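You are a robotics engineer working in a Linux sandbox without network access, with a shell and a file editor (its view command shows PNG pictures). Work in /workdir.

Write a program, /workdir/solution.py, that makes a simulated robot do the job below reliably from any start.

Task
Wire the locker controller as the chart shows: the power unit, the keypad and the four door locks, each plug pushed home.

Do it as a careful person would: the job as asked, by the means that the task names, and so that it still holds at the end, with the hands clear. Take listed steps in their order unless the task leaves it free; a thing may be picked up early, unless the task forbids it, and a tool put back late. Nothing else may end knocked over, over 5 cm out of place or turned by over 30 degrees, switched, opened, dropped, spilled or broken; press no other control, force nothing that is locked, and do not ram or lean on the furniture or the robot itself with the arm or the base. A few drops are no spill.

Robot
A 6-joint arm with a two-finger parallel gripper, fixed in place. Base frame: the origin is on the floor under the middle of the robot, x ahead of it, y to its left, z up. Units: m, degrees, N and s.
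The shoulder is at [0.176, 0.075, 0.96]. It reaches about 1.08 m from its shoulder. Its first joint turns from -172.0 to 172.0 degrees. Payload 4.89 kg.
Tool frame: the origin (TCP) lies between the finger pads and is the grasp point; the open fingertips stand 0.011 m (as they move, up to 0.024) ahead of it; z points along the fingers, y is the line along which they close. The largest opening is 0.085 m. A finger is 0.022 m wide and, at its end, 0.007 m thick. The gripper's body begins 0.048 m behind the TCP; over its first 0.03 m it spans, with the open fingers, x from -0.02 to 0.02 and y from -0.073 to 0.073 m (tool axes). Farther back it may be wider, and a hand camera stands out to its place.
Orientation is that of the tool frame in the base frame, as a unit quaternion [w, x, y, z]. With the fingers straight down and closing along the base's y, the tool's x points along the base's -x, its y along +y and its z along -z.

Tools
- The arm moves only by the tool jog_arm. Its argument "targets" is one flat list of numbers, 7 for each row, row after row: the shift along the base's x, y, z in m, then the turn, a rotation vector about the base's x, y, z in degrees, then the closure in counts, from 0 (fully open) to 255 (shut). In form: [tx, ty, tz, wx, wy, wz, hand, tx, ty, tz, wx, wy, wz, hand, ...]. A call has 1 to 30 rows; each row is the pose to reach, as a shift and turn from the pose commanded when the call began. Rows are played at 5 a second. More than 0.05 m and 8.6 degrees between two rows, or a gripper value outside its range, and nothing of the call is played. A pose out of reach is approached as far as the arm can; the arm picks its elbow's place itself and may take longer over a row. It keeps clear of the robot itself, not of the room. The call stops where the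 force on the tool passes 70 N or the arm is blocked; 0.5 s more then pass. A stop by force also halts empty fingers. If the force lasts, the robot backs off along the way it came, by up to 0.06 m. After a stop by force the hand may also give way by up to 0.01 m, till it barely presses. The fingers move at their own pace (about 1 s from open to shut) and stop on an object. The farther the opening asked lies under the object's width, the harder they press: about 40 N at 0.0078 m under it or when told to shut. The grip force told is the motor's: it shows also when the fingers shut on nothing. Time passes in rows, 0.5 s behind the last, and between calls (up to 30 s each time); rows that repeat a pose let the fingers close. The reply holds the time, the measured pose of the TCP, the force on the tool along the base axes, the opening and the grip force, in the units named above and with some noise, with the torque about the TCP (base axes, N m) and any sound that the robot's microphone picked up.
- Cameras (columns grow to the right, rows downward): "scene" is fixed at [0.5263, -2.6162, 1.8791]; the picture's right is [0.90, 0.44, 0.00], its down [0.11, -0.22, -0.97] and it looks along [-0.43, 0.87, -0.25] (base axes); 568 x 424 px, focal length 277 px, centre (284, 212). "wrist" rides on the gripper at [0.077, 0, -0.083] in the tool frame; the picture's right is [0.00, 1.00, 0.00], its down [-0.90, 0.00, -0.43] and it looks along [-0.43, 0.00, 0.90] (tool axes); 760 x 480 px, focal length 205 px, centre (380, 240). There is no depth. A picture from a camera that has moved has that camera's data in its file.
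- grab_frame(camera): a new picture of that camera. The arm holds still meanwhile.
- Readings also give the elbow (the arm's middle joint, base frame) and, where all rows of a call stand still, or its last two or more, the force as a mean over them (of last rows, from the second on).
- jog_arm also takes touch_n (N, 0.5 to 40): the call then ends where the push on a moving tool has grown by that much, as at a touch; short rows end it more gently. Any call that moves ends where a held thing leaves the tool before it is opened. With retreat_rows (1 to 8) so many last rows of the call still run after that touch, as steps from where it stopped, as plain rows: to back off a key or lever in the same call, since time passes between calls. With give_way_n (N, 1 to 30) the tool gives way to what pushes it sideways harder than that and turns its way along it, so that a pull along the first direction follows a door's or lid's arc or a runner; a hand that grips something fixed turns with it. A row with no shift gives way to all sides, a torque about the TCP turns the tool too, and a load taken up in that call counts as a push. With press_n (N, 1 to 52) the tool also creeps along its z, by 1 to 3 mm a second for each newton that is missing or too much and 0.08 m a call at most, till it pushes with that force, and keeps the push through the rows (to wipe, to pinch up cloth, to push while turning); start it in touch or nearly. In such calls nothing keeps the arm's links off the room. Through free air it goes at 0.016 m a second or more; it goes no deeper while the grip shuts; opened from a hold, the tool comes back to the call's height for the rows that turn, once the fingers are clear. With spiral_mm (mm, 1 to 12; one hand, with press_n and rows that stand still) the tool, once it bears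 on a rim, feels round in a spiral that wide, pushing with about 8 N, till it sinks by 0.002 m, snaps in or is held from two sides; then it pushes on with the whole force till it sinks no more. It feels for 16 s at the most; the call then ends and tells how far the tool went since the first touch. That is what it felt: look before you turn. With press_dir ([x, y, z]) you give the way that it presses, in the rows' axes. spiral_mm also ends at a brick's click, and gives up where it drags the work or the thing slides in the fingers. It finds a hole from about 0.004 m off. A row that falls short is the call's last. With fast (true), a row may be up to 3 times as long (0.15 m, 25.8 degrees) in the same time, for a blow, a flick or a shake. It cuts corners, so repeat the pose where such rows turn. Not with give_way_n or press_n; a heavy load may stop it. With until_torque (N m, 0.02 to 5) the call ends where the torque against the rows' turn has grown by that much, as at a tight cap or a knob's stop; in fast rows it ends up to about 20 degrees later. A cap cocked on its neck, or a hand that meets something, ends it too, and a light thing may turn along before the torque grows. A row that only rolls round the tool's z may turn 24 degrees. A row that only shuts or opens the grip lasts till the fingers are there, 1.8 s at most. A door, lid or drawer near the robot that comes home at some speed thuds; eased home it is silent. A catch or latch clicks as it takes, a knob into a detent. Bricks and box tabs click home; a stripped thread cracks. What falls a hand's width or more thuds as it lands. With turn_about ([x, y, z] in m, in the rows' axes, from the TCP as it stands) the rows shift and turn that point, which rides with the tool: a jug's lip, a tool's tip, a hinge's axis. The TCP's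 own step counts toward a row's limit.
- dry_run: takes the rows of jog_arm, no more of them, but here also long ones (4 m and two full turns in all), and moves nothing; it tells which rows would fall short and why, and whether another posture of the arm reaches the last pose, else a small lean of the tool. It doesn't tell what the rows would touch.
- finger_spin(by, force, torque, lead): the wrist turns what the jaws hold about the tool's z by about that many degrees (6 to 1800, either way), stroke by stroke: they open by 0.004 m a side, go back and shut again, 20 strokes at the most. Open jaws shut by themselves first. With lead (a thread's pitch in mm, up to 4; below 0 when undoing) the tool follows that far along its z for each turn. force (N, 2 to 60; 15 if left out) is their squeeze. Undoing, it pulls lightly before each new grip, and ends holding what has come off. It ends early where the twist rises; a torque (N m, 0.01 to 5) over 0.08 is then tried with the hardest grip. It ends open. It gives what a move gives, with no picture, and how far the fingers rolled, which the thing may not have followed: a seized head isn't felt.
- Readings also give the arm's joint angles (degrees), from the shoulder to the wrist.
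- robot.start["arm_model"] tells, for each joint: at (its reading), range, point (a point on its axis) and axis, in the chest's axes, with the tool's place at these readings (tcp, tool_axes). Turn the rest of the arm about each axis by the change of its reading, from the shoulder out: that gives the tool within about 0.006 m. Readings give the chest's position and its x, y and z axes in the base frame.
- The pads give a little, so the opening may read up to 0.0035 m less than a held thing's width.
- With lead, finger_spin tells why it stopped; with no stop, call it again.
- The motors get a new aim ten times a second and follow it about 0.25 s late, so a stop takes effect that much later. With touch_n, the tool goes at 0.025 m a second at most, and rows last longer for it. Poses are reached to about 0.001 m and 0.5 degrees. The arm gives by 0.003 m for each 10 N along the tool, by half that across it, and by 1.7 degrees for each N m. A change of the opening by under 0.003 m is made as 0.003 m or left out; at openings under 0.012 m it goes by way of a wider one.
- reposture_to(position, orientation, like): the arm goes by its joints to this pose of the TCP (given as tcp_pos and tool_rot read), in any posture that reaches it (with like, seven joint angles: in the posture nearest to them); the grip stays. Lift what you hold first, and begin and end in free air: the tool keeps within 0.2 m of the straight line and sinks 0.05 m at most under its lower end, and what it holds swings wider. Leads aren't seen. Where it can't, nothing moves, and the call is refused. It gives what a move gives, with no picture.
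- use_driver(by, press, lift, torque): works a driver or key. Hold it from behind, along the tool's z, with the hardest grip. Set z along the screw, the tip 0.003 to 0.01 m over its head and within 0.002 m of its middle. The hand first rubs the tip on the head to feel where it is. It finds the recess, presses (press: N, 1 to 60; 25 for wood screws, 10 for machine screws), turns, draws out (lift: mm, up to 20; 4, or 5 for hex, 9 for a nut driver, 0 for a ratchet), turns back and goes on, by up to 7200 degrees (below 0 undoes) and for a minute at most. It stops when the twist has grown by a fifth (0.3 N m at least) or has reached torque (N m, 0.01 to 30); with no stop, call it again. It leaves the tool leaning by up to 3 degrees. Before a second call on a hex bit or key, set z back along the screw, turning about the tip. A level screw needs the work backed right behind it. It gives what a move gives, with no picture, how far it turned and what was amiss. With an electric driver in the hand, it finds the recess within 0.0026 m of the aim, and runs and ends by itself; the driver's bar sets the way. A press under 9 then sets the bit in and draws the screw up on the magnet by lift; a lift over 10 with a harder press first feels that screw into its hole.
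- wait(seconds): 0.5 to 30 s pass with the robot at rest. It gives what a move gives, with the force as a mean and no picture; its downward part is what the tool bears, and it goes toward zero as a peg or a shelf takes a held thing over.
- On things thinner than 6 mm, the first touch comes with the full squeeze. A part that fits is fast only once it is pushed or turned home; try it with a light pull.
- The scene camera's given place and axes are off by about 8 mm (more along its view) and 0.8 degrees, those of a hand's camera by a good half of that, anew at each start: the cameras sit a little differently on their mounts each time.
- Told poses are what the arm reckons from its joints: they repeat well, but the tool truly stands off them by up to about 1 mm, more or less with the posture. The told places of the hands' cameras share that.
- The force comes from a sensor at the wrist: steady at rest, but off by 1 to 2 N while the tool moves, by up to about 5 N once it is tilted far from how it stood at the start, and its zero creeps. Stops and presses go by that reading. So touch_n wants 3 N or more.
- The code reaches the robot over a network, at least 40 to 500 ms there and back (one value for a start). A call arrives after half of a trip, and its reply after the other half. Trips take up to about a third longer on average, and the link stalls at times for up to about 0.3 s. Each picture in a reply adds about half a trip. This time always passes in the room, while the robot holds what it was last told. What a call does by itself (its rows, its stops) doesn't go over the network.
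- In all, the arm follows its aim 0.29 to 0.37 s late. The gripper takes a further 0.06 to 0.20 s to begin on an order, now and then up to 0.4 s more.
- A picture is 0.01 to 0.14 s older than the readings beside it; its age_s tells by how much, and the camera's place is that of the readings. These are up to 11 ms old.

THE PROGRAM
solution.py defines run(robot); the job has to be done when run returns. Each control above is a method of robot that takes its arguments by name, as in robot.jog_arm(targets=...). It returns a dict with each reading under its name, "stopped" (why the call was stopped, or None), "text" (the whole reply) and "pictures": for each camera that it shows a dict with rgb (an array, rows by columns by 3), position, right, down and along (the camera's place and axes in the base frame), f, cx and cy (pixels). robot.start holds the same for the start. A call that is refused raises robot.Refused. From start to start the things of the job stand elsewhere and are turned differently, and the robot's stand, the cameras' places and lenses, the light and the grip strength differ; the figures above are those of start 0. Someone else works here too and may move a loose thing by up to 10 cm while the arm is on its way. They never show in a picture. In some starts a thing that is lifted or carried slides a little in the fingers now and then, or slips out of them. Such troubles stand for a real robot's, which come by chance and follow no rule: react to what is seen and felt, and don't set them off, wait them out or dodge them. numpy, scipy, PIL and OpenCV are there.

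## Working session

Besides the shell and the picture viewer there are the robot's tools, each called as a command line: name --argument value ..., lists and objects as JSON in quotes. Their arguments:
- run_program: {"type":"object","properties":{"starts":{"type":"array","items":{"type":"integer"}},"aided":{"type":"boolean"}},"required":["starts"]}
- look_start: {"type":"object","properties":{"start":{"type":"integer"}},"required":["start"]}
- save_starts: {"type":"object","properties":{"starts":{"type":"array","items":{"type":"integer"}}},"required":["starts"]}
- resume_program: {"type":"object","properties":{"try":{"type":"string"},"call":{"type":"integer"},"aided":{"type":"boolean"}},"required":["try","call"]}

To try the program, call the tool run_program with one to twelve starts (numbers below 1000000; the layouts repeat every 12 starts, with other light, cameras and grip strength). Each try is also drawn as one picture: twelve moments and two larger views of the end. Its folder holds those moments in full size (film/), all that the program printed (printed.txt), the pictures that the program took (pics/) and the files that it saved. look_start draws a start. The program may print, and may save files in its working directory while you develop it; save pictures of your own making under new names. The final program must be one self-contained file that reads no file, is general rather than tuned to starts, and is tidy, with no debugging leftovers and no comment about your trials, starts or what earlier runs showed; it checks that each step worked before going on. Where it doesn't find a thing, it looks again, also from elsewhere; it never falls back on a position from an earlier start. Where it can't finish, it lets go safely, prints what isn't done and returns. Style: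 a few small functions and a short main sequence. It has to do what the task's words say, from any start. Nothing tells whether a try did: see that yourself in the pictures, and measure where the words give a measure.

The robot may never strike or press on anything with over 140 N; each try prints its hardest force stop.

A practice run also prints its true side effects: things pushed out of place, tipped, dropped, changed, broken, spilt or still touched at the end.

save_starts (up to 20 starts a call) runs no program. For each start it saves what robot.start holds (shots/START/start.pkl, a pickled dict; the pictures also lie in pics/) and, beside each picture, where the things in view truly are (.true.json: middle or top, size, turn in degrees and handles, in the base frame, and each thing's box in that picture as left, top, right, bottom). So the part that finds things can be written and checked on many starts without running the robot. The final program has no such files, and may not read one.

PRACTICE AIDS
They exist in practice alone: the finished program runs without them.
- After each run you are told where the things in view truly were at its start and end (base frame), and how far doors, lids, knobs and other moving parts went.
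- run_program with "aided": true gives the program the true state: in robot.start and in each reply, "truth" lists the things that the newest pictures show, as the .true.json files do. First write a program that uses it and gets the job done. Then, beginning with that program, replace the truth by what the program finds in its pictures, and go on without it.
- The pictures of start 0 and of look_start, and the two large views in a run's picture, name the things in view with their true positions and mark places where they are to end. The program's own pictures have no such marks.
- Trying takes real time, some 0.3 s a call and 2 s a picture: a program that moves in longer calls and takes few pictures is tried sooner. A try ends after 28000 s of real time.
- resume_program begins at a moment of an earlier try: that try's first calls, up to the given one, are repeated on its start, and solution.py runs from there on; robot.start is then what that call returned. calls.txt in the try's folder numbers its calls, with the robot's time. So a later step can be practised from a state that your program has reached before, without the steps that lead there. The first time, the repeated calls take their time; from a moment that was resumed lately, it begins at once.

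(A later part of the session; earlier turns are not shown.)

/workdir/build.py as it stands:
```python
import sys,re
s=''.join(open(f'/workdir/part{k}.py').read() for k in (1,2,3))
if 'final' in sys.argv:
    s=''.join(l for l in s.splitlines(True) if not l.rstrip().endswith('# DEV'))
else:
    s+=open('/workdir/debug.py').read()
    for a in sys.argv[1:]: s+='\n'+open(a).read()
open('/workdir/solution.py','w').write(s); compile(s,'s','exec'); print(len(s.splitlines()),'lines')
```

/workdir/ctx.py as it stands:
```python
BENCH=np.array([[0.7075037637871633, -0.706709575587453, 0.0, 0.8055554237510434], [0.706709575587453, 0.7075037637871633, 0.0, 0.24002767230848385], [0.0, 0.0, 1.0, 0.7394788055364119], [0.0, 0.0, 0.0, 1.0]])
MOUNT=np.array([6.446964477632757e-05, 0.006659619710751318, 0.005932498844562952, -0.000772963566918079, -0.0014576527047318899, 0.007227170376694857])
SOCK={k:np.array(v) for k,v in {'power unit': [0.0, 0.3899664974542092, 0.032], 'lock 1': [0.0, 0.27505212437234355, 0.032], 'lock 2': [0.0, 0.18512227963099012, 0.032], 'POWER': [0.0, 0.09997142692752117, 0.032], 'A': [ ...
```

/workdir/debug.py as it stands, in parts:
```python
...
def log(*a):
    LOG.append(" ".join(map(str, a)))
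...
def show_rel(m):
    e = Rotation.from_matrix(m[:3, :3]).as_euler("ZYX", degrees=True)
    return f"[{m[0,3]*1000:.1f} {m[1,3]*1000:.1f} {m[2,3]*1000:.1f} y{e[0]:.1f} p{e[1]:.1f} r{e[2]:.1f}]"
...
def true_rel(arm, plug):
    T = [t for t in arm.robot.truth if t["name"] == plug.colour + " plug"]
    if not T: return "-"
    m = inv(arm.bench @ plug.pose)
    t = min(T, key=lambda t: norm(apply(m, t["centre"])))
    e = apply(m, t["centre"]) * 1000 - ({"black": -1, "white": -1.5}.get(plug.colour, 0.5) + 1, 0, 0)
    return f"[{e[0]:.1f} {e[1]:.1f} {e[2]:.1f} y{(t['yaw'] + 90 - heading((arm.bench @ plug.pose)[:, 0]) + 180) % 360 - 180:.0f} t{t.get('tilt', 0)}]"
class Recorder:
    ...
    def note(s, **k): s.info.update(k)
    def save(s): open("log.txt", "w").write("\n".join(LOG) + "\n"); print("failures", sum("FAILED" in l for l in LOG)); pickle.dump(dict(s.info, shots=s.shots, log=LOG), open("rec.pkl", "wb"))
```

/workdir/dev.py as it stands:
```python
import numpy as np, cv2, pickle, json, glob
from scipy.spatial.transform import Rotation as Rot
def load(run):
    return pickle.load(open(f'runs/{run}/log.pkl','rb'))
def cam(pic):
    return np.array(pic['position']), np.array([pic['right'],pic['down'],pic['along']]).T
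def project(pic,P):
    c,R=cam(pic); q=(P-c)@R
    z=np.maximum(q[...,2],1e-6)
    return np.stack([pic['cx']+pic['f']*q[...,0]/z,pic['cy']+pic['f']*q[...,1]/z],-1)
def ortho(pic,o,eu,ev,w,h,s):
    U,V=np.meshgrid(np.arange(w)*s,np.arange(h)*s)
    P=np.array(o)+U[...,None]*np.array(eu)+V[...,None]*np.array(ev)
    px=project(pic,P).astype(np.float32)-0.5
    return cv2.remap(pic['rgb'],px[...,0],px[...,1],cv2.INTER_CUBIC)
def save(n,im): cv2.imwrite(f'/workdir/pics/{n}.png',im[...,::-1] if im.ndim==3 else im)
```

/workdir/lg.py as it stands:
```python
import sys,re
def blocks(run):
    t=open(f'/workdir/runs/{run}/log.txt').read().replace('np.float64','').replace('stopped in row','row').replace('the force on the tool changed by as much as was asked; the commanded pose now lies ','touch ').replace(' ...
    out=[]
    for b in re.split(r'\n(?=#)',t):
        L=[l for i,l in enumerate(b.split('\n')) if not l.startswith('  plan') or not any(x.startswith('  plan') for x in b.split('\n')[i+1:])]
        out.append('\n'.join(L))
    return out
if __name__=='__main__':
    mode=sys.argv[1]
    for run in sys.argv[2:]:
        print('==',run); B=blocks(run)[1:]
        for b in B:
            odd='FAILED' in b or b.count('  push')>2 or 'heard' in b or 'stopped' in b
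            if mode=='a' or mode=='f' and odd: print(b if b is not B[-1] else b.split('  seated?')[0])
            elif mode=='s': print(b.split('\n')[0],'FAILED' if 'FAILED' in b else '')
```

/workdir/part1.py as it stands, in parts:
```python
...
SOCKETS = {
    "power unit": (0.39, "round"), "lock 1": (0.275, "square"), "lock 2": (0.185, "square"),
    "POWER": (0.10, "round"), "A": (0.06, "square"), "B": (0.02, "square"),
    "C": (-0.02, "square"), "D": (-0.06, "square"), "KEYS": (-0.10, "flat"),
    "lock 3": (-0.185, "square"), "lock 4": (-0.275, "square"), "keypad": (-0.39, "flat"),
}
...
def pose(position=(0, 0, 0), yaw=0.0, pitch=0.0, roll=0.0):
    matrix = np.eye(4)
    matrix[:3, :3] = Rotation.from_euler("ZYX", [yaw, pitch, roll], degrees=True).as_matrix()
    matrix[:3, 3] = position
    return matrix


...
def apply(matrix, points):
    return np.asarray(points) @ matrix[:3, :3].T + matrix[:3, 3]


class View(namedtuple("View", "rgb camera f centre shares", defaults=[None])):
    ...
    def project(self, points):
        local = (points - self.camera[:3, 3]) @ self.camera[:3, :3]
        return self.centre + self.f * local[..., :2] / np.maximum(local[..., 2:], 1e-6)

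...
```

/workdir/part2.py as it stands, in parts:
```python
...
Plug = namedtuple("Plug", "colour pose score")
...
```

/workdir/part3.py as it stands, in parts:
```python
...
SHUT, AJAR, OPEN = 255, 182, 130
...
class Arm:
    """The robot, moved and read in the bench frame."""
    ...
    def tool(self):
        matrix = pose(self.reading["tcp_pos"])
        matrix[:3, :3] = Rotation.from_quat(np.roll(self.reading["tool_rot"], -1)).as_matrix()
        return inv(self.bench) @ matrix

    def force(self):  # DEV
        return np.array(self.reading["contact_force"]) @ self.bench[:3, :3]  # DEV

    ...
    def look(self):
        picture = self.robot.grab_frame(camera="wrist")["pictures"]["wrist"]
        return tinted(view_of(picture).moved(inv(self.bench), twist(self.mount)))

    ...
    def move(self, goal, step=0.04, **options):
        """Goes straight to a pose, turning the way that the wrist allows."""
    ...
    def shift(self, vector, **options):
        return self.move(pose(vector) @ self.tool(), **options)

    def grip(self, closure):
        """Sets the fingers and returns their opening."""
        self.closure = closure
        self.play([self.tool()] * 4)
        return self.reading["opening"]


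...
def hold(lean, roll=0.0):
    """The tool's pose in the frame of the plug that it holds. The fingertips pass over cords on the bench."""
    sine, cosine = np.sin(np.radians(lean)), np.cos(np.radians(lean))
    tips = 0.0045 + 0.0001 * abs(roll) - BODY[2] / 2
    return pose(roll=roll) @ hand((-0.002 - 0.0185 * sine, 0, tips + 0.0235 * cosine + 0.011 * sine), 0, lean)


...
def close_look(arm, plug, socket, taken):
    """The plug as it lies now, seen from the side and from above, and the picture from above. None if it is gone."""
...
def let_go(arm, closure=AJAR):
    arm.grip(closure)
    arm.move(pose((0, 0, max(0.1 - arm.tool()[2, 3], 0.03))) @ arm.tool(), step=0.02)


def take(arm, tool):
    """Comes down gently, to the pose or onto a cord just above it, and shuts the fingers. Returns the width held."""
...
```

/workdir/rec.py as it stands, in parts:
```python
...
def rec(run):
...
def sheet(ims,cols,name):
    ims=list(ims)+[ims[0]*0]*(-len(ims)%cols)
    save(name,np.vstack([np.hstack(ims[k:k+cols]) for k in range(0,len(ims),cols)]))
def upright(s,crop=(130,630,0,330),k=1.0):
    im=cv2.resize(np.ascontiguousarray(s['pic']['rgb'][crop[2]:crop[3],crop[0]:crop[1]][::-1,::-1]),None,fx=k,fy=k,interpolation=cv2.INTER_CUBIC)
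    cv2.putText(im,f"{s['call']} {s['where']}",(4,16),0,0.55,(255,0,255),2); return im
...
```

resume_program --try "018_start27" --call 235 --aided true

```text
start 27: the program ran to its end; ended at 753 s after 97 calls; force stops 1, the hardest at 70 N; side effects: bank green lead a is still touched; picture: runs/019_start27/film.png
truly, at the start (base frame, m): black lead middle [0.607, 0.348, 0.743]; black plug middle [0.498, 0.497, 0.747], turned 36.0 degrees; black plug middle [0.715, 0.196, 0.747], turned -144.0 degrees; white lead middle [0.858, 0.116, 0.743]; white plug middle [0.728, 0.248, 0.747], turned 44.0 degrees; red lead middle [0.536, 0.273, 0.743]; red plug middle [0.426, 0.425, 0.747], turned 35.0 degrees; yellow lead middle [0.465, 0.325, 0.743]; yellow plug middle [0.373, 0.488, 0.747], turned 31.0 degrees; yellow plug middle [0.566, 0.167, 0.747], turned -149.0 degrees; green plug middle [0.799, 0.12, 0.747], turned 35.0 degrees
truly, at the end (base frame, m): black lead middle [0.58, 0.36, 0.762]; white lead middle [0.924, 0.014, 0.76]; white plug middle [0.867, 0.159, 0.772], turned -45.0 degrees; red lead middle [0.533, 0.273, 0.743]; red plug middle [0.635, 0.117, 0.747], turned -150.0 degrees; yellow lead middle [0.465, 0.325, 0.743]; yellow plug middle [0.58, 0.177, 0.747], turned -137.0 degrees; green lead middle [0.823, 0.02, 0.759]; green plug middle [0.756, 0.126, 0.748], turned -7.0 degrees; green plug middle [0.928, 0.101, 0.772], turned -45.0 degrees; blue lead middle [0.878, -0.109, 0.743]; blue plug middle [0.788, 0.057, 0.747], turned 22.0 degrees; wiring chart middle [0.887, 0.504, 0.873], turned -34.0 degrees
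failures 0
```

```bash
cd /workdir && export OMP_NUM_THREADS=1 && grep -v "plan\|look\|take " runs/019_start27/log.txt | cut -c1-190
```

```text
  both green(-85,-57,56d s0.45) [-84.7 -56.6 0.0 y55.8 p0.0 r0.0] 0.0 truth [0.5 0.2 1.0 y-90 t90]
# -1
   taken 0.0148 [ 0.3 -0.7 -0.5] [-84.4 -57.1 7.4 y55.6 p-0.1 r-0.1] truth [20.1 -29.9 1.0 y-105 t90] [0.3, 47.7, 0.0, 79.4, 127.2, 89.9, -100.3]
   stopped: stopped in row 15: the arm was blocked (forearm on something outside); the commanded pose is now the [ 3.9 -2.  -1.1] {} call 14
   over 0.0148 [ 3.9 -2.  -1.1] [-118.9 -57.3 196.8 y33.7 p-0.1 r-95.9] truth [17.6 -166.9 25.0 y-34 t90] [3.9, 57.7, 0.0, 106.5, 260.3, 105.1, -91.5]
   down 0.0148 [ 2.7 -1.7 -0.2] [-119.9 -56.7 23.1 y33.6 p-0.2 r-59.9] truth [0.1 1.0 16.0 y-180 t90] [2.8, 56.8, 0.0, 111.7, 227.7, 102.2, -82.6]
   loose 0.024 [ 2.8 -1.6  0.1] [-119.9 -56.7 23.2 y33.6 p-0.2 r-59.9] truth [9.2 -3.3 1.0 y14 t90] [2.8, 56.8, 0.0, 111.7, 227.7, 102.2, -82.6]
   back 0.024 [ 3.  -1.1 -0.7] [-133.9 -34.9 38.4 y33.6 p-0.2 r-59.9] truth [13.3 1.6 1.0 y8 t90] [3.7, 54.0, 0.0, 116.3, 229.2, 102.9, -82.2]
  both green(-110,-48,44d s0.44) [-109.6 -48.3 0.0 y44.4 p0.0 r0.0] 0.0 truth [0.1 0.2 1.0 y-2 t90]
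# -1
   taken 0.0148 [ 1.  -0.3  0.8] [-109.6 -47.5 7.3 y44.4 p-0.1 r-0.2] truth [21.7 -9.8 1.0 y-15 t90] [-0.6, 44.8, 0.0, 85.4, 130.5, 89.9, -89.9]
   stopped: stopped in row 15: the arm was blocked (forearm on something outside); the commanded pose is now the [ 4.4 -2.1 -0.9] {} call 39
   over 0.0151 [ 4.4 -2.1 -0.9] [-131.3 -57.4 183.9 y33.1 p-0.2 r-95.7] truth [-0.2 -0.8 177.0 y180 t90] [3.2, 58.9, 0.0, 107.6, 262.3, 105.1, -91.3]
   stopped: stopped in row 4: the force on the tool passed its limit at 70 N (the readings are from after the st [ 3.  -0.8  1.6] {} call 42
   down 0.0148 [ 3.  -0.8  1.6] [-132.0 -56.5 28.3 y33.0 p0.4 r-60.1] truth [-0.4 0.2 21.0 y180 t90] [2.3, 55.9, 0.0, 113.5, 228.7, 102.5, -83.0]
   loose 0.024 [ 3.7 -1.1  0.2] [-132.0 -56.5 28.0 y33.0 p0.3 r-60.0] truth [4.5 -3.9 1.0 y50 t90] [2.3, 55.9, 0.0, 113.5, 228.7, 102.5, -83.0]
   back 0.024 [ 3.5 -0.8 -0.6] [-146.3 -34.8 42.8 y33.0 p0.2 r-60.2] truth [10.3 2.4 1.0 y26 t90] [3.1, 53.2, 0.0, 118.0, 230.5, 103.1, -82.6]
  both green(-125,-49,51d s0.45) [-124.7 -49.1 0.0 y51.2 p0.0 r0.0] 0.0 truth [0.4 -0.2 1.0 y8 t90]
# -1
   taken 0.0148 [ 0.5 -0.5 -0.2] [-124.4 -49.1 7.3 y50.9 p0.2 r-0.3] truth [11.2 -0.8 1.0 y4 t90] [-1.5, 43.6, 0.0, 87.7, 131.7, 90.1, -97.3]
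   stopped: stopped in row 15: the arm was blocked (forearm on something outside); the commanded pose is now the [ 4.7 -1.1 -1.3] {} call 74
   over 0.0148 [ 4.7 -1.1 -1.3] [-132.0 -57.8 196.2 y33.1 p0.2 r-96.0] truth [29.7 -172.7 25.0 y-33 t90] [3.1, 57.5, 0.0, 108.1, 261.8, 105.0, -91.9]
   down 0.0148 [ 3.5 -1.7 14.4] [-131.9 -57.0 25.9 y33.1 p0.1 r-59.3] truth [0.0 0.9 19.0 y180 t90] [2.1, 55.8, 0.0, 113.5, 227.7, 102.1, -82.8]
   loose 0.024 [ 3.5 -1.2  0.4] [-132.0 -56.5 25.1 y33.2 p0.3 r-58.4] truth [17.7 -0.5 1.0 y16 t90] [2.1, 55.2, 0.0, 113.7, 226.5, 101.9, -82.8]
   back 0.024 [ 3.5 -1.1  0.1] [-145.5 -35.8 38.9 y33.3 p-0.1 r-59.8] truth [18.5 0.7 1.0 y41 t90] [2.8, 53.6, 0.0, 117.8, 230.3, 102.6, -82.4]
  both green(-117,-47,51d s0.33) [-116.8 -47.1 0.0 y50.6 p0.0 r0.0] 0.0 truth [0.4 0.0 1.0 y23 t90]
# None
   taken 0.0148 [ 0.3 -0.8 -0.5] [-116.7 -46.6 8.1 y50.5 p0.0 r-0.2] truth [26.9 -13.3 1.0 y-13 t90] [-0.9, 44.1, 0.0, 86.5, 130.8, 90.0, -96.4]
```

```bash
cd /workdir && cat > x2.py <<'E'
def run(robot):
    robot = Recorder(robot)
    arm = Arm(robot); arm.bench, arm.mount = BENCH, MOUNT
    def see(t):
        arm.look(); log("  ", t, arm.reading["opening"], arm.force().round(1), show_rel(arm.tool() @ inv(grasp)), "truth", true_rel(arm, Plug("green", arm.tool() @ inv(grasp), 1)), "anchor", norm((arm.tool() @ inv(grasp))[:3, 3] - anchor).round(3))
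    try:
        robot.note(bench=arm.bench, mount=arm.mount, sockets=SOCK)
        plug = Plug("green", pose((-0.0846, -0.0565, 0.0075), 55.8), 1)
        anchor = SOCK["lock 3"] - (0.04, 0, 0)
        for k in range(3):
            arm.closure = AJAR
            arm.move(pose((0, 0, 0.12)) @ plug.pose @ hold(10)); arm.look()
            plug, view = close_look(arm, plug, SOCK["A"], [])
            grasp = hold(0)
            log("#")
            w = take(arm, plug.pose @ grasp); see("taken")
            if w > 0.0156 or k == 2: break
            arm.shift((0, 0, 0.03))
            way = pose(anchor, 110)
            arm.move(way @ pose((0.28, 0, 0)) @ grasp); see("start")
            for d in (0.31, 0.33, 0.35, 0.37, 0.39, 0.41, 0.43):
                ok = arm.move(way @ pose((d, 0, 0)) @ grasp, step=0.002, touch_n=3.5); see("pull")
                if not ok: break
            arm.move(pose((0, 0, -0.012)) @ arm.tool() @ pose((0.005, 0, 0))); see("slack")
            plug = plug._replace(pose=pose((0, 0, -0.012)) @ arm.tool() @ inv(grasp))
            arm.grip(OPEN); see("open")
            let_go(arm)
    finally:
        robot.save()
E
python3 build.py ctx.py x2.py
```

```text
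1008 lines
```

resume_program --try "018_start27" --call 235 --aided true

```text
start 27: the program ran to its end; ended at 643 s after 45 calls; force stops 0; side effects: bank green lead a is still touched; bank red lead is still touched; picture: runs/020_start27/film.png
truly, at the start (base frame, m): black lead middle [0.607, 0.348, 0.743]; black plug middle [0.498, 0.497, 0.747], turned 36.0 degrees; black plug middle [0.715, 0.196, 0.747], turned -144.0 degrees; white lead middle [0.858, 0.116, 0.743]; white plug middle [0.728, 0.248, 0.747], turned 44.0 degrees; red lead middle [0.536, 0.273, 0.743]; red plug middle [0.426, 0.425, 0.747], turned 35.0 degrees; yellow lead middle [0.465, 0.325, 0.743]; yellow plug middle [0.373, 0.488, 0.747], turned 31.0 degrees; yellow plug middle [0.566, 0.167, 0.747], turned -149.0 degrees; green plug middle [0.799, 0.12, 0.747], turned 35.0 degrees
truly, at the end (base frame, m): black lead middle [0.58, 0.36, 0.762]; black plug middle [0.725, 0.301, 0.772], turned -45.0 degrees; white lead middle [0.924, 0.014, 0.76]; red lead middle [0.535, 0.273, 0.743]; red plug middle [0.643, 0.121, 0.747], turned -149.0 degrees; yellow lead middle [0.464, 0.324, 0.743]; yellow plug middle [0.566, 0.167, 0.747], turned -149.0 degrees; green lead middle [0.762, 0.125, 0.754]; green plug middle [0.605, 0.222, 0.748], turned 58.0 degrees; wiring chart middle [0.887, 0.504, 0.873], turned -34.0 degrees
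failures 0
```

```bash
cd /workdir && export OMP_NUM_THREADS=1 && grep -v "plan\|look\|take " runs/020_start27/log.txt | cut -c1-190
```

```text
  both green(-85,-57,56d s0.44) [-84.7 -56.7 0.0 y56.2 p0.0 r0.0] 0.0 truth [0.5 0.3 1.0 y-90 t90]
#
   taken 0.0151 [ 0.3 -0.3  0. ] [-84.6 -56.8 7.4 y56.5 p0.1 r0.2] truth [0.3 -0.5 1.1 y-117 t90] anchor 0.138
   start 0.0148 [ 0.6 -1.1 -1.1] [-135.6 78.3 31.9 y109.6 p-0.2 r-0.2] truth [-0.2 0.2 0.6 y-134 t91] anchor 0.28
   pull 0.0148 [ 0.1 -0.6 -0.3] [-145.9 106.2 32.3 y110.1 p-0.2 r0.2] truth [0.1 -0.3 1.2 y-93 t91] anchor 0.31
   pull 0.0148 [-0.1 -1.1  0. ] [-153.0 125.3 31.6 y110.0 p0.0 r-0.4] truth [0.3 0.3 0.9 y-137 t90] anchor 0.33
   pull 0.0148 [ 0.4 -0.7 -0.8] [-159.8 143.9 31.9 y110.1 p0.3 r0.4] truth [0.6 -0.2 1.6 y-38 t90] anchor 0.35
   stopped: stopped in row 10: the force on the tool changed by as much as was asked; the commanded pose now lie [ 0.8 -2.5  0. ] {'touch_n': 3.5} call 21
   pull 0.0148 [ 0.8 -2.5  0. ] [-164.0 158.0 33.0 y110.1 p0.0 r0.2] truth [0.3 0.7 0.5 y-91 t90] anchor 0.365
   slack 0.0148 [ 0.2 -1.8 -0.2] [-162.9 153.2 20.4 y110.1 p-0.2 r-0.2] truth [-0.3 -0.2 1.1 y-125 t90] anchor 0.36
   open 0.042 [ 0.1 -1.1  0.1] [-163.0 153.3 20.4 y110.1 p-0.1 r-0.1] truth [-27.2 0.5 -12.8 y-7 t90] anchor 0.36
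  both green(-155,128,104d s0.75) [-154.5 127.8 0.0 y103.5 p0.0 r0.0] 0.0 truth [-0.3 -0.2 0.0 y-0 t90]
#
   taken 0.016 [-0.6 -0.4  0.9] [-155.0 127.6 7.8 y103.6 p0.1 r0.1] truth [-0.3 -0.7 0.7 y-1 t90] anchor 0.334
```

```bash
cd /workdir && export OMP_NUM_THREADS=1 && cat > t18.py <<'E'
import re,glob,numpy as np,sys
from lg import blocks
from collections import Counter
exec(open('part1.py').read())
rows=[];W=Counter()
for f in sorted(sum((glob.glob(f'runs/{r}*/log.txt') for r in sys.argv[1:]),[])):
    run=f.split('/')[1]; B=blocks(run)[1:]; first={}
    for b in B:
        m=re.match(r'# (.+?) (\w+)\((-?\d+),(-?\d+),(-?\d+)d',b)
        if not m: continue
        name,c,x,y=m[1],m[2],int(m[3]),int(m[4]); ok='FAILED' not in b
        w=re.search(r'lifted ([\d.]+)',b)
        if w: W[(w[1],ok)]+=1
        if c not in first:
            if ok: first[c]=(name,x,y,int(m[5]))
        elif first[c]:
            n0,x0,y0,h0=first[c]; first[c]=None
            t=re.search(r'both.*truth \[.* y(-?\d+) t(\d+)\]',b)
            back=(y0-SOCKETS[n0][0]*1000)*np.sign(h0)
            rows.append((round(back),run,n0,name,t and (t[1],t[2]),w and w[1],ok))
rows.sort(reverse=True)
for r in rows[:14]: print(r)
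print('...'); 
for r in rows[14:]:
    if not r[-1] or r[4] and int(r[4][1])<85: print(r)
print(np.histogram([r[0] for r in rows],np.arange(-300,351,50))); print(sorted(W.items()))
E
python3 t18.py 012 018
```

```text
(324, '018_start35', 'lock 3', 'A', ('0', '90'), '0.0159', True)
(324, '012_start23', 'lock 3', 'A', ('-0', '90'), '0.0158', True)
(265, '012_start15', 'lock 3', 'A', ('-0', '90'), '0.0161', True)
(264, '018_start27', 'lock 3', 'A', ('-90', '90'), '0.0151', False)
(250, '018_start35', 'lock 4', 'C', ('-1', '90'), '0.0159', True)
(250, '012_start23', 'lock 4', 'C', ('-0', '90'), '0.0158', True)
(249, '018_start32', 'lock 1', 'B', ('1', '90'), '0.016', True)
(249, '012_start20', 'lock 1', 'B', ('0', '90'), '0.016', True)
(245, '018_start26', 'lock 1', 'B', ('1', '90'), '0.016', True)
(245, '012_start14', 'lock 1', 'B', ('-0', '90'), '0.016', True)
(243, '012_start16', 'lock 4', 'C', ('-1', '90'), '0.016', True)
(226, '018_start29', 'lock 2', 'D', ('-0', '90'), '0.016', True)
(226, '018_start28', 'lock 1', 'B', ('-0', '90'), '0.016', True)
(226, '012_start17', 'lock 2', 'D', ('-0', '90'), '0.0158', True)
...
(221, '018_start25', 'lock 3', 'A', ('-2', '90'), None, False)
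(101, '012_start16', 'lock 2', 'D', ('152', '90'), '0.0147', False)
(97, '018_start25', 'KEYS', 'keypad', ('1', '90'), '0.016', False)
(87, '012_start12', 'power unit', 'POWER', ('-7', '49'), '0.0166', False)
(81, '012_start19', 'power unit', 'POWER', ('-0', '90'), None, False)
(37, '018_start28', 'KEYS', 'keypad', ('0', '81'), None, False)
(37, '012_start16', 'KEYS', 'keypad', ('0', '85'), None, False)
(-2, '012_start12', 'KEYS', 'keypad', ('0', '90'), '0.0158', False)
(-40, '018_start30', 'A', 'lock 3', ('0', '89'), '0.016', False)
(-40, '012_start18', 'A', 'lock 3', ('1', '89'), '0.016', False)
(-73, '012_start21', 'C', 'lock 4', ('0', '90'), None, False)
(-79, '012_start15', 'keypad', 'KEYS', ('-1', '90'), None, False)
(array([ 0,  0,  1, 14, 18, 23, 11, 20,  8, 14, 23,  4,  2]), array([-300, -250, -200, -150, -100,  -50,    0,   50,  100,  150,  200,
        250,  300,  350]))
[(('0.0147', False), 2), (('0.0148', False), 10), (('0.0151', False), 3), (('0.0158', False), 14), (('0.0158', True), 34), (('0.0159', True), 12), (('0.016', False), 7), (('0.016', True), 171), (('0.0161', True), 47), (('0.0163', True), 3), (('0.0164', True), 1), (('0.0166', False), 3), (('0.0166', True), 2), (('0.0168', True), 2), (('0.0172', True), 1), (('0.0173', True), 1)]
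```

```bash
cd /workdir && export OMP_NUM_THREADS=1 && python3 lg.py f 018_start25 018_start28 | grep -v "^order\|  look\|  take\|lifted\|seated" | cut -c1-140 | awk '/  push/{n++; if(n<=3) print; next} {n=0; print}' | head -120
```

```text
== 018_start25
# KEYS white(-32,-5,79d s0.94) call 45 of 12
  both white(-32,-5,79d s0.92) [-32.2 -4.8 0.0 y78.7] 0.0 truth [0.3 0.0 -0.3 y-1 t90]
  plan 1.5 [-5.2 2.0 22.5 y0.9 p-10.0 r-5.1]
  width 0.016 [0.6 0.2 1.4]
  standoff 0 0.0163 truth [1.0 0.8 0.6 y1 t89] [  0.641 -50.691]
  push [-7.7 -0.2 -0.3 y-0.1 p1.4 r0.3] [-3.7  1.9 -0.4] 
  push [-7.7 -1.0 -0.4 y-0.2 p0.4 r0.2] [-2.3 -2.8 -1. ] 
  push [-7.6 1.1 -0.5 y-0.3 p0.7 r0.5] [-3.9  0.8 -0.2] 
  put down at [-120.0 -4.8 7.5 y78.7]
  FAILED
# keypad white(-106,-384,-70d s1.08) call 184 of 9
  both white(-106,-384,-72d s0.83) [-105.7 -383.9 0.0 y-71.5] 0.0 truth [0.0 0.7 -0.3 y1 t90]
  plan 5.1 [-15.3 0.0 21.2 y0.0 p-46.0 r0.0]
  width 0.016 [-0.4  1.1 -0.7]
  standoff -2 0.016 truth [-0.4 0.1 0.5 y0 t90] [  0.79  -66.214]
  push [-7.2 1.1 -0.1 y-2.1 p0.4 r-1.8] [ 0.8  1.  -0.5] 
  push [0.8 -0.1 0.9 y-2.3 p0.5 r-1.7] [-0.4 -1.8  0.7] 
  push [3.7 -0.8 1.2 y-1.8 p0.8 r-1.7] [-1.5 -1.5  1.4] 
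  put down at [-92.0 -326.0 7.5 y-71.5]
  FAILED
# A green(-37,98,59d s0.60) call 306 of 6
  both green(-38,99,64d s0.20) [-37.8 98.7 1.7 y64.4 p-7.1 r0.0] 0.0 truth [0.6 -1.1 -2.3 y-2 t90]
  plan 108.1 [-2.0 0.0 20.5 y0.0 p-0.0 r0.0]
  drag green [-84.4 -15.5 3.0 y37.5] call 313
  FAILED
# A green(-37,98,60d s0.60) call 327 of 6
  both green(-37,98,62d s0.35) [-37.1 98.5 0.0 y61.6] 0.0 truth [0.8 -0.3 -0.3 y-1 t90]
  plan 108.0 [-7.1 0.0 22.6 y0.0 p-16.0 r0.0]
  drag green [-96.5 -24.5 3.0 y36.6] call 344
  FAILED
# A green(-38,98,59d s0.61) call 358 of 6
  both green(-37,99,61d s0.35) [-37.3 98.8 0.0 y60.6] 0.0 truth [-0.1 0.7 -0.3 y-1 t90]
  plan 107.6 [-7.1 0.0 22.6 y0.0 p-16.0 r0.0]
  drag green [-78.3 -8.9 3.0 y53.3] call 375
  width 0.0024 [ 0.6  1.1 13.4]
  FAILED
== 018_start28
# D red(-94,-21,-76d s0.68) call 156 of 8
  both red(-94,-21,-76d s0.70) [-93.7 -21.2 0.0 y-75.8] 0.18 truth [-0.1 -0.4 -1.1 y-0 t90]
  plan 0.0 [-5.2 0.0 22.1 y0.0 p-10.0 r0.0]
  drag red [-105.4 48.7 3.0 y86.0] call 163
  width 0.0029 [-0.4 -0.1  0. ]
  FAILED
# keypad white(-11,-281,-74d s0.96) call 221 of 7
  both white(-12,-279,-73d s0.79) [-11.9 -279.4 2.1 y-73.3 p8.6 r0.0] 0.0 truth [1.2 0.2 -0.1 y0 t81]
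  plan 108.8 [-15.3 -3.9 21.9 y-10.2 p-45.1 r14.2]
  drag white [-98.1 -168.6 3.0 y14.9] call 229
  FAILED
# keypad white(-13,-272,-66d s0.99) call 259 of 7
  both white(-15,-270,-66d s0.80) [-14.6 -270.5 1.5 y-66.3 p6.1 r-0.0] 0.0 truth [0.3 0.3 -0.6 y0 t84]
  plan 86.2 [-15.3 -3.9 21.9 y-10.2 p-45.1 r14.2]
  drag white [-103.9 -164.4 3.0 y7.3] call 267
  FAILED
# keypad white(-14,-263,-62d s0.99) call 295 of 7
  both white(-16,-262,-62d s0.83) [-15.6 -262.1 1.9 y-62.1 p8.0 r0.0] 0.0 truth [1.1 0.3 -1.0 y0 t82]
  plan 80.3 [-15.3 -3.9 21.9 y-10.2 p-45.1 r14.2]
  drag white [-106.0 -161.1 3.0 y0.0] call 303
  FAILED
# keypad white(-15,-259,-60d s0.99) call 331 of 7
  both white(-16,-258,-60d s0.83) [-16.1 -258.2 2.1 y-60.0 p8.5 r0.0] 0.0 truth [1.2 -0.1 -0.1 y0 t81]
  plan 76.8 [-15.3 -3.9 21.9 y-10.2 p-45.1 r14.2]
  drag white [-106.0 -159.3 3.0 y0.0] call 339
  FAILED
# keypad white(-15,-255,-57d s0.79) call 494 of 2
  both white(-17,-253,-58d s0.83) [-16.9 -253.3 2.0 y-57.7 p8.1 r-0.0] 0.0 truth [1.4 0.0 -1.0 y-0 t82]
  plan 67.9 [-15.3 -3.9 21.9 y-10.2 p-45.1 r14.2]
  drag white [-108.0 -158.3 3.0 y0.0] call 501
  FAILED
# keypad white(-15,-253,-55d s0.77) call 515 of 2
  both white(-17,-251,-56d s0.85) [-16.5 -250.6 2.0 y-56.2 p8.2 r0.0] 0.0 truth [-0.1 -0.5 -0.2 y0 t82]
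  plan 72.7 [-15.3 -3.9 21.9 y-10.2 p-45.1 r14.2]
  drag white [-110.0 -155.6 3.0 y0.0] call 522
  width 0.0023 [-0.2 -0.2  0.2]
  FAILED
```

```bash
cd /workdir && export OMP_NUM_THREADS=1 && grep -h -A3 "  drag" runs/018_start{25,28,33,24,34,30}/log.txt | grep -v "^--\|FAILED\|^#\|^order" | cut -c1-150; sed -n '229,256p' runs/018_start28/calls.txt | cut -c1-150;  python3 - <<'E'
from rec import *
ims=[]
for run,calls in (('018_start28',(229,267,522)),('018_start25',(313,344,375))):
    R=rec(run); S={s['call']:s for s in R['shots']}
    for k in calls:
        s=S[k]; l=[x for x in R['log'] if x.startswith('  drag') and x.endswith(f'call {k}')][0]
        x,y,z,yaw=[float(t.strip('[y')) for t in l.split()[2:6]]
        P=pose((x/1000,y/1000,0.003),yaw); u=s['raw'].project(apply(P,[(0,-0.012,0),(0,0.012,0)]))
        s['pic']['rgb']=s['pic']['rgb'].copy(); cv2.line(s['pic']['rgb'],tuple(u[0].astype(int).tolist()),tuple(u[1].astype(int).tolist()),(255,0,255),1)
        ims.append(upright(s,(230,530,80,280),1.7))
sheet(ims,3,'v')
E
```

```text
  drag green [-84.4 -15.5 3.0 y37.5 p0.0 r0.0] call 313
  take [-0.4 -0.6 -2.2 y-0.1 p-0.3 r0.4]
  drag green [-96.5 -24.5 3.0 y36.6 p0.0 r0.0] call 344
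  take [-0.6 -0.7 -2.1 y-0.1 p-0.2 r0.5]
  drag green [-78.3 -8.9 3.0 y53.3 p0.0 r0.0] call 375
  take [-0.2 -1.3 -1.4 y-0.1 p0.2 r-0.0]
  width 0.0024 [ 0.6  1.1 13.4]
  drag red [-105.4 48.7 3.0 y86.0 p0.0 r0.0] call 163
  take [0.0 -0.2 0.5 y-0.1 p-0.0 r-0.3]
  width 0.0029 [-0.4 -0.1  0. ]
  drag white [-98.1 -168.6 3.0 y14.9 p0.0 r0.0] call 229
  take [0.1 -0.3 -0.4 y-0.0 p-0.2 r-0.1]
  drag white [-103.9 -164.4 3.0 y7.3 p0.0 r0.0] call 267
  take [-0.1 0.0 0.2 y-0.1 p-0.0 r0.3]
  drag white [-106.0 -161.1 3.0 y0.0 p0.0 r0.0] call 303
  take [0.2 -0.3 0.0 y0.3 p-0.0 r0.3]
  drag white [-106.0 -159.3 3.0 y0.0 p0.0 r0.0] call 339
  take [0.5 -0.2 0.4 y-0.1 p0.0 r0.1]
  drag white [-108.0 -158.3 3.0 y0.0 p0.0 r0.0] call 501
  take [0.7 0.0 -0.4 y0.2 p0.1 r-0.1]
  drag white [-110.0 -155.6 3.0 y0.0 p0.0 r0.0] call 522
  take [-0.3 -0.1 0.3 y-0.2 p0.0 r-0.3]
  width 0.0023 [-0.2 -0.2  0.2]
  drag blue [-144.5 -275.2 3.0 y78.8 p0.0 r0.0] call 211
  take [0.3 -0.1 0.1 y0.4 p0.1 r-0.2]
  width 0.0028 [-0.3 -0.7  0.3]
229 405.5 s grab_frame
230 407.4 s jog_arm
231 410.9 s jog_arm
232 412.2 s jog_arm
233 413.4 s jog_arm
234 414.7 s jog_arm
235 416.9 s jog_arm
236 419.2 s jog_arm
237 421.1 s jog_arm
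238 423.1 s jog_arm
239 423.1 s grab_frame
240 427.0 s jog_arm
241 427.0 s grab_frame
242 431.2 s jog_arm
243 431.2 s grab_frame
244 434.2 s jog_arm
245 434.2 s grab_frame
246 437.7 s jog_arm
247 437.7 s grab_frame
248 440.6 s jog_arm
249 440.7 s grab_frame
250 443.4 s jog_arm
251 443.4 s grab_frame
252 445.2 s jog_arm
253 445.3 s grab_frame
254 447.9 s jog_arm
255 448.0 s grab_frame
256 451.4 s jog_arm
```

View /workdir/pics/v.png

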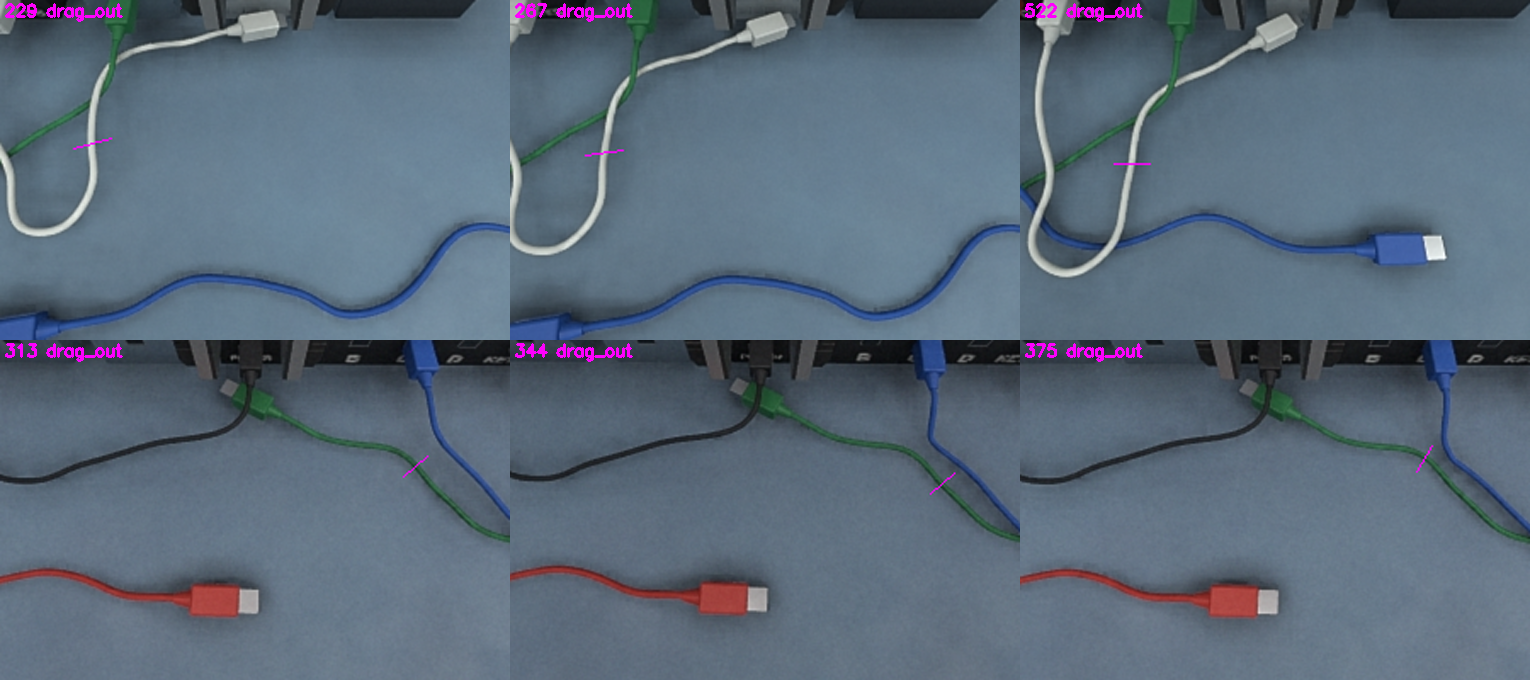

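```bash
cd /workdir && export OMP_NUM_THREADS=1 && python3 lg.py f 018_start25 | grep -A16 "call 184" | grep "push\|standoff\|stopp" | cut -c1-140;  python3 lg.py f 018_start24 018_start30 018_start33 018_start34 | grep -v "^order\|  take\|lifted\|seated" | cut -c1-140 | head -100
```

```text
  standoff -2 0.016 truth [-0.4 0.1 0.5 y0 t90] [  0.79  -66.214]
  push [-7.2 1.1 -0.1 y-2.1 p0.4 r-1.8] [ 0.8  1.  -0.5] 
  push [0.8 -0.1 0.9 y-2.3 p0.5 r-1.7] [-0.4 -1.8  0.7] 
  push [3.7 -0.8 1.2 y-1.8 p0.8 r-1.7] [-1.5 -1.5  1.4] 
  push [3.7 -0.7 1.2 y-1.7 p0.7 r-1.5] [-1.8 -0.4  1.5] 
== 018_start24
# A green(-191,27,119d s1.09) call 318 of 2
  look ['green(-192,26,119d s0.97)'] ['green(-191,26,119d s1.04)']
  both green(-192,27,119d s0.81) [-191.8 27.1 0.0 y119.1] 0.0 truth [-0.5 -1.7 -0.6 y-0 t90]
  plan 0.0 [-5.2 0.0 22.1 y0.0 p-10.0 r0.0]
  width 0.0161 [-0.1  0.1 -0.2]
   stopped: row 3: the held thing left the tool; the commanded pose is now the measured one [-0.1 -1.1 -0.9] {'touch_n': 10} call 330
  FAILED
== 018_start30
# lock 3 green(-187,-254,-101d s0.99) call 209 of 6
  look ['green(-187,-254,-101d s0.95)'] ['green(-187,-253,-100d s0.89)']
  both green(-187,-254,-100d s0.82) [-187.0 -253.7 0.0 y-100.3] 0.0 truth [-0.9 -0.5 0.6 y0 t89]
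  plan 0.0 [-5.2 0.0 22.1 y0.0 p-10.0 r0.0]
  width 0.016 [0.1 0.6 0.1]
  standoff 0 0.016 truth [-8.4 0.4 0.6 y-0 t89] [  0.68  -48.701]
  push [4.4 -0.0 -0.4 y0.3 p0.4 r-0.3] [-2.5  2.1  0.1] 
  push [4.6 0.3 0.1 y-0.0 p1.8 r0.2] [-5.9  0.6  1.8] 
  push [4.6 0.2 0.2 y0.0 p2.8 r0.3] [-6.2 -0.6  1.5] 
  put down at [-176.0 -205.7 7.5 y-100.3]
  FAILED
# lock 3 green(-176,-200,-95d s0.97) call 241 of 6
  look ['green(-174,-199,-94d s0.93)'] ['green(-176,-200,-96d s1.01)']
  both green(-175,-198,-96d s0.76) [-175.2 -197.9 0.0 y-95.9] 0.0 truth [-0.5 0.5 3.6 y-0 t94]
  plan 0.0 [-5.2 0.0 22.1 y0.0 p-10.0 r0.0]
  width 0.016 [0.2 0.6 0.4]
  standoff 0 0.016 truth [-1.4 -0.1 3.6 y0 t98] [  0.68  -48.264]
  push [-11.9 -0.4 0.3 y0.2 p0.5 r0.2] [-2.1  0.9 -0.2] 
  push [-11.7 -0.3 -0.6 y0.1 p0.5 r0.2] [-1.7  0.4 -1.6] 
  push [-11.8 -0.2 -0.4 y-0.1 p0.4 r0.1] [-1.2  0.4 -0.7] 
  push [-11.9 -0.3 -0.1 y-0.1 p0.5 r0.2] [-4.2  0.7 -0.1] 
  push [-11.6 -0.3 -0.3 y-0.1 p0.4 r0.1] [-1.5  0.6 -0.7] 
  push [-11.7 -0.2 -0.0 y-0.1 p0.3 r0.1] [-0.8  0.3  0.2] 
  push [-12.1 -0.7 0.3 y-0.1 p0.4 r0.0] [-2.1  0.6 -0.9] 
  put down at [-158.0 -185.9 7.5 y-95.9]
  FAILED
== 018_start33
# lock 3 blue(-142,-343,-86d s1.02) call 174 of 7
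  look ['blue(-143,-344,-86d s0.94)'] ['blue(-143,-344,-86d s0.93)']
  both blue(-143,-344,-86d s0.71) [-143.0 -343.9 0.0 y-85.9] 0.0 truth [-0.0 -0.1 -0.8 y-0 t90]
  plan 0.0 [-5.2 0.0 22.1 y0.0 p-10.0 r0.0]
   stopped: row 14: the force on the tool changed by as much as was asked; the commanded pose now lie [0.  0.  1.5] {'touch_n': 8} call 181
  width 0.0 [0.  0.  1.5]
  FAILED
# lock 3 blue(-143,-343,-85d s1.04) call 189 of 7
  look ['blue(-143,-344,-85d s0.96)'] ['blue(-143,-343,-86d s0.94)']
  both blue(-143,-344,-86d s0.72) [-143.0 -343.8 0.0 y-85.9] 0.0 truth [0.1 -0.1 -0.8 y-0 t90]
  plan 0.0 [-5.2 0.0 22.1 y0.0 p-10.0 r0.0]
   stopped: row 14: the force on the tool changed by as much as was asked; the commanded pose now lie [-0.4 -0.5  1.3] {'touch_n': 8} call 1
  width 0.0 [-0.4 -0.5  1.3]
  FAILED
# lock 3 blue(-143,-343,-86d s1.02) call 204 of 7
  look ['blue(-143,-344,-85d s0.95)'] ['blue(-143,-344,-86d s0.97)']
  both blue(-143,-344,-86d s0.73) [-143.1 -343.9 0.0 y-85.7] 0.0 truth [0.0 -0.0 -0.8 y-0 t90]
  plan 0.0 [-5.2 0.0 22.1 y0.0 p-10.0 r0.0]
  drag blue [-144.5 -275.2 3.0 y78.8] call 211
  width 0.0028 [-0.3 -0.7  0.3]
  FAILED
# keypad white(-52,-383,-63d s1.10) call 225 of 7
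  look ['white(-53,-383,-64d s1.12)'] ['white(-53,-383,-64d s0.83)']
  both white(-54,-382,-64d s0.85) [-53.5 -382.2 0.0 y-64.2] 0.0 truth [0.2 -0.3 -0.8 y0 t90]
  plan 0.7 [-15.3 0.0 21.2 y0.0 p-46.0 r0.0]
  width 0.016 [ 1.3 -0.4  0.9]
  standoff 0 0.016 truth [0.4 0.8 -0.9 y-0 t90] [  0.777 -72.853]
  push [-8.7 -0.3 0.0 y0.1 p0.3 r-0.1] [-1.3 -0.3 -2.5] 
  push [-4.0 -0.9 0.2 y0.2 p0.5 r0.3] [-0.  -1.3 -4.2] 
  push [2.1 -0.7 -0.6 y0.0 p0.6 r0.0] [-1.3 -0.7 -3.2]  snap
== 018_start34
# A blue(-133,-45,80d s1.12) call 212 of 6
  look ['blue(-134,-45,80d s0.96)'] ['blue(-134,-45,80d s0.98)']
  both blue(-134,-45,80d s0.66) [-133.6 -44.6 0.0 y80.5] 0.0 truth [-0.1 -0.4 -1.0 y-0 t90]
  plan 0.0 [-5.2 0.0 22.1 y0.0 p-10.0 r0.0]
  width 0.0161 [-0.1  0.3  0.5]
   stopped: row 3: the held thing left the tool; the commanded pose is now the measured one [-0.1  0.4 -0.2] {'touch_n': 10} call 223
  FAILED
```

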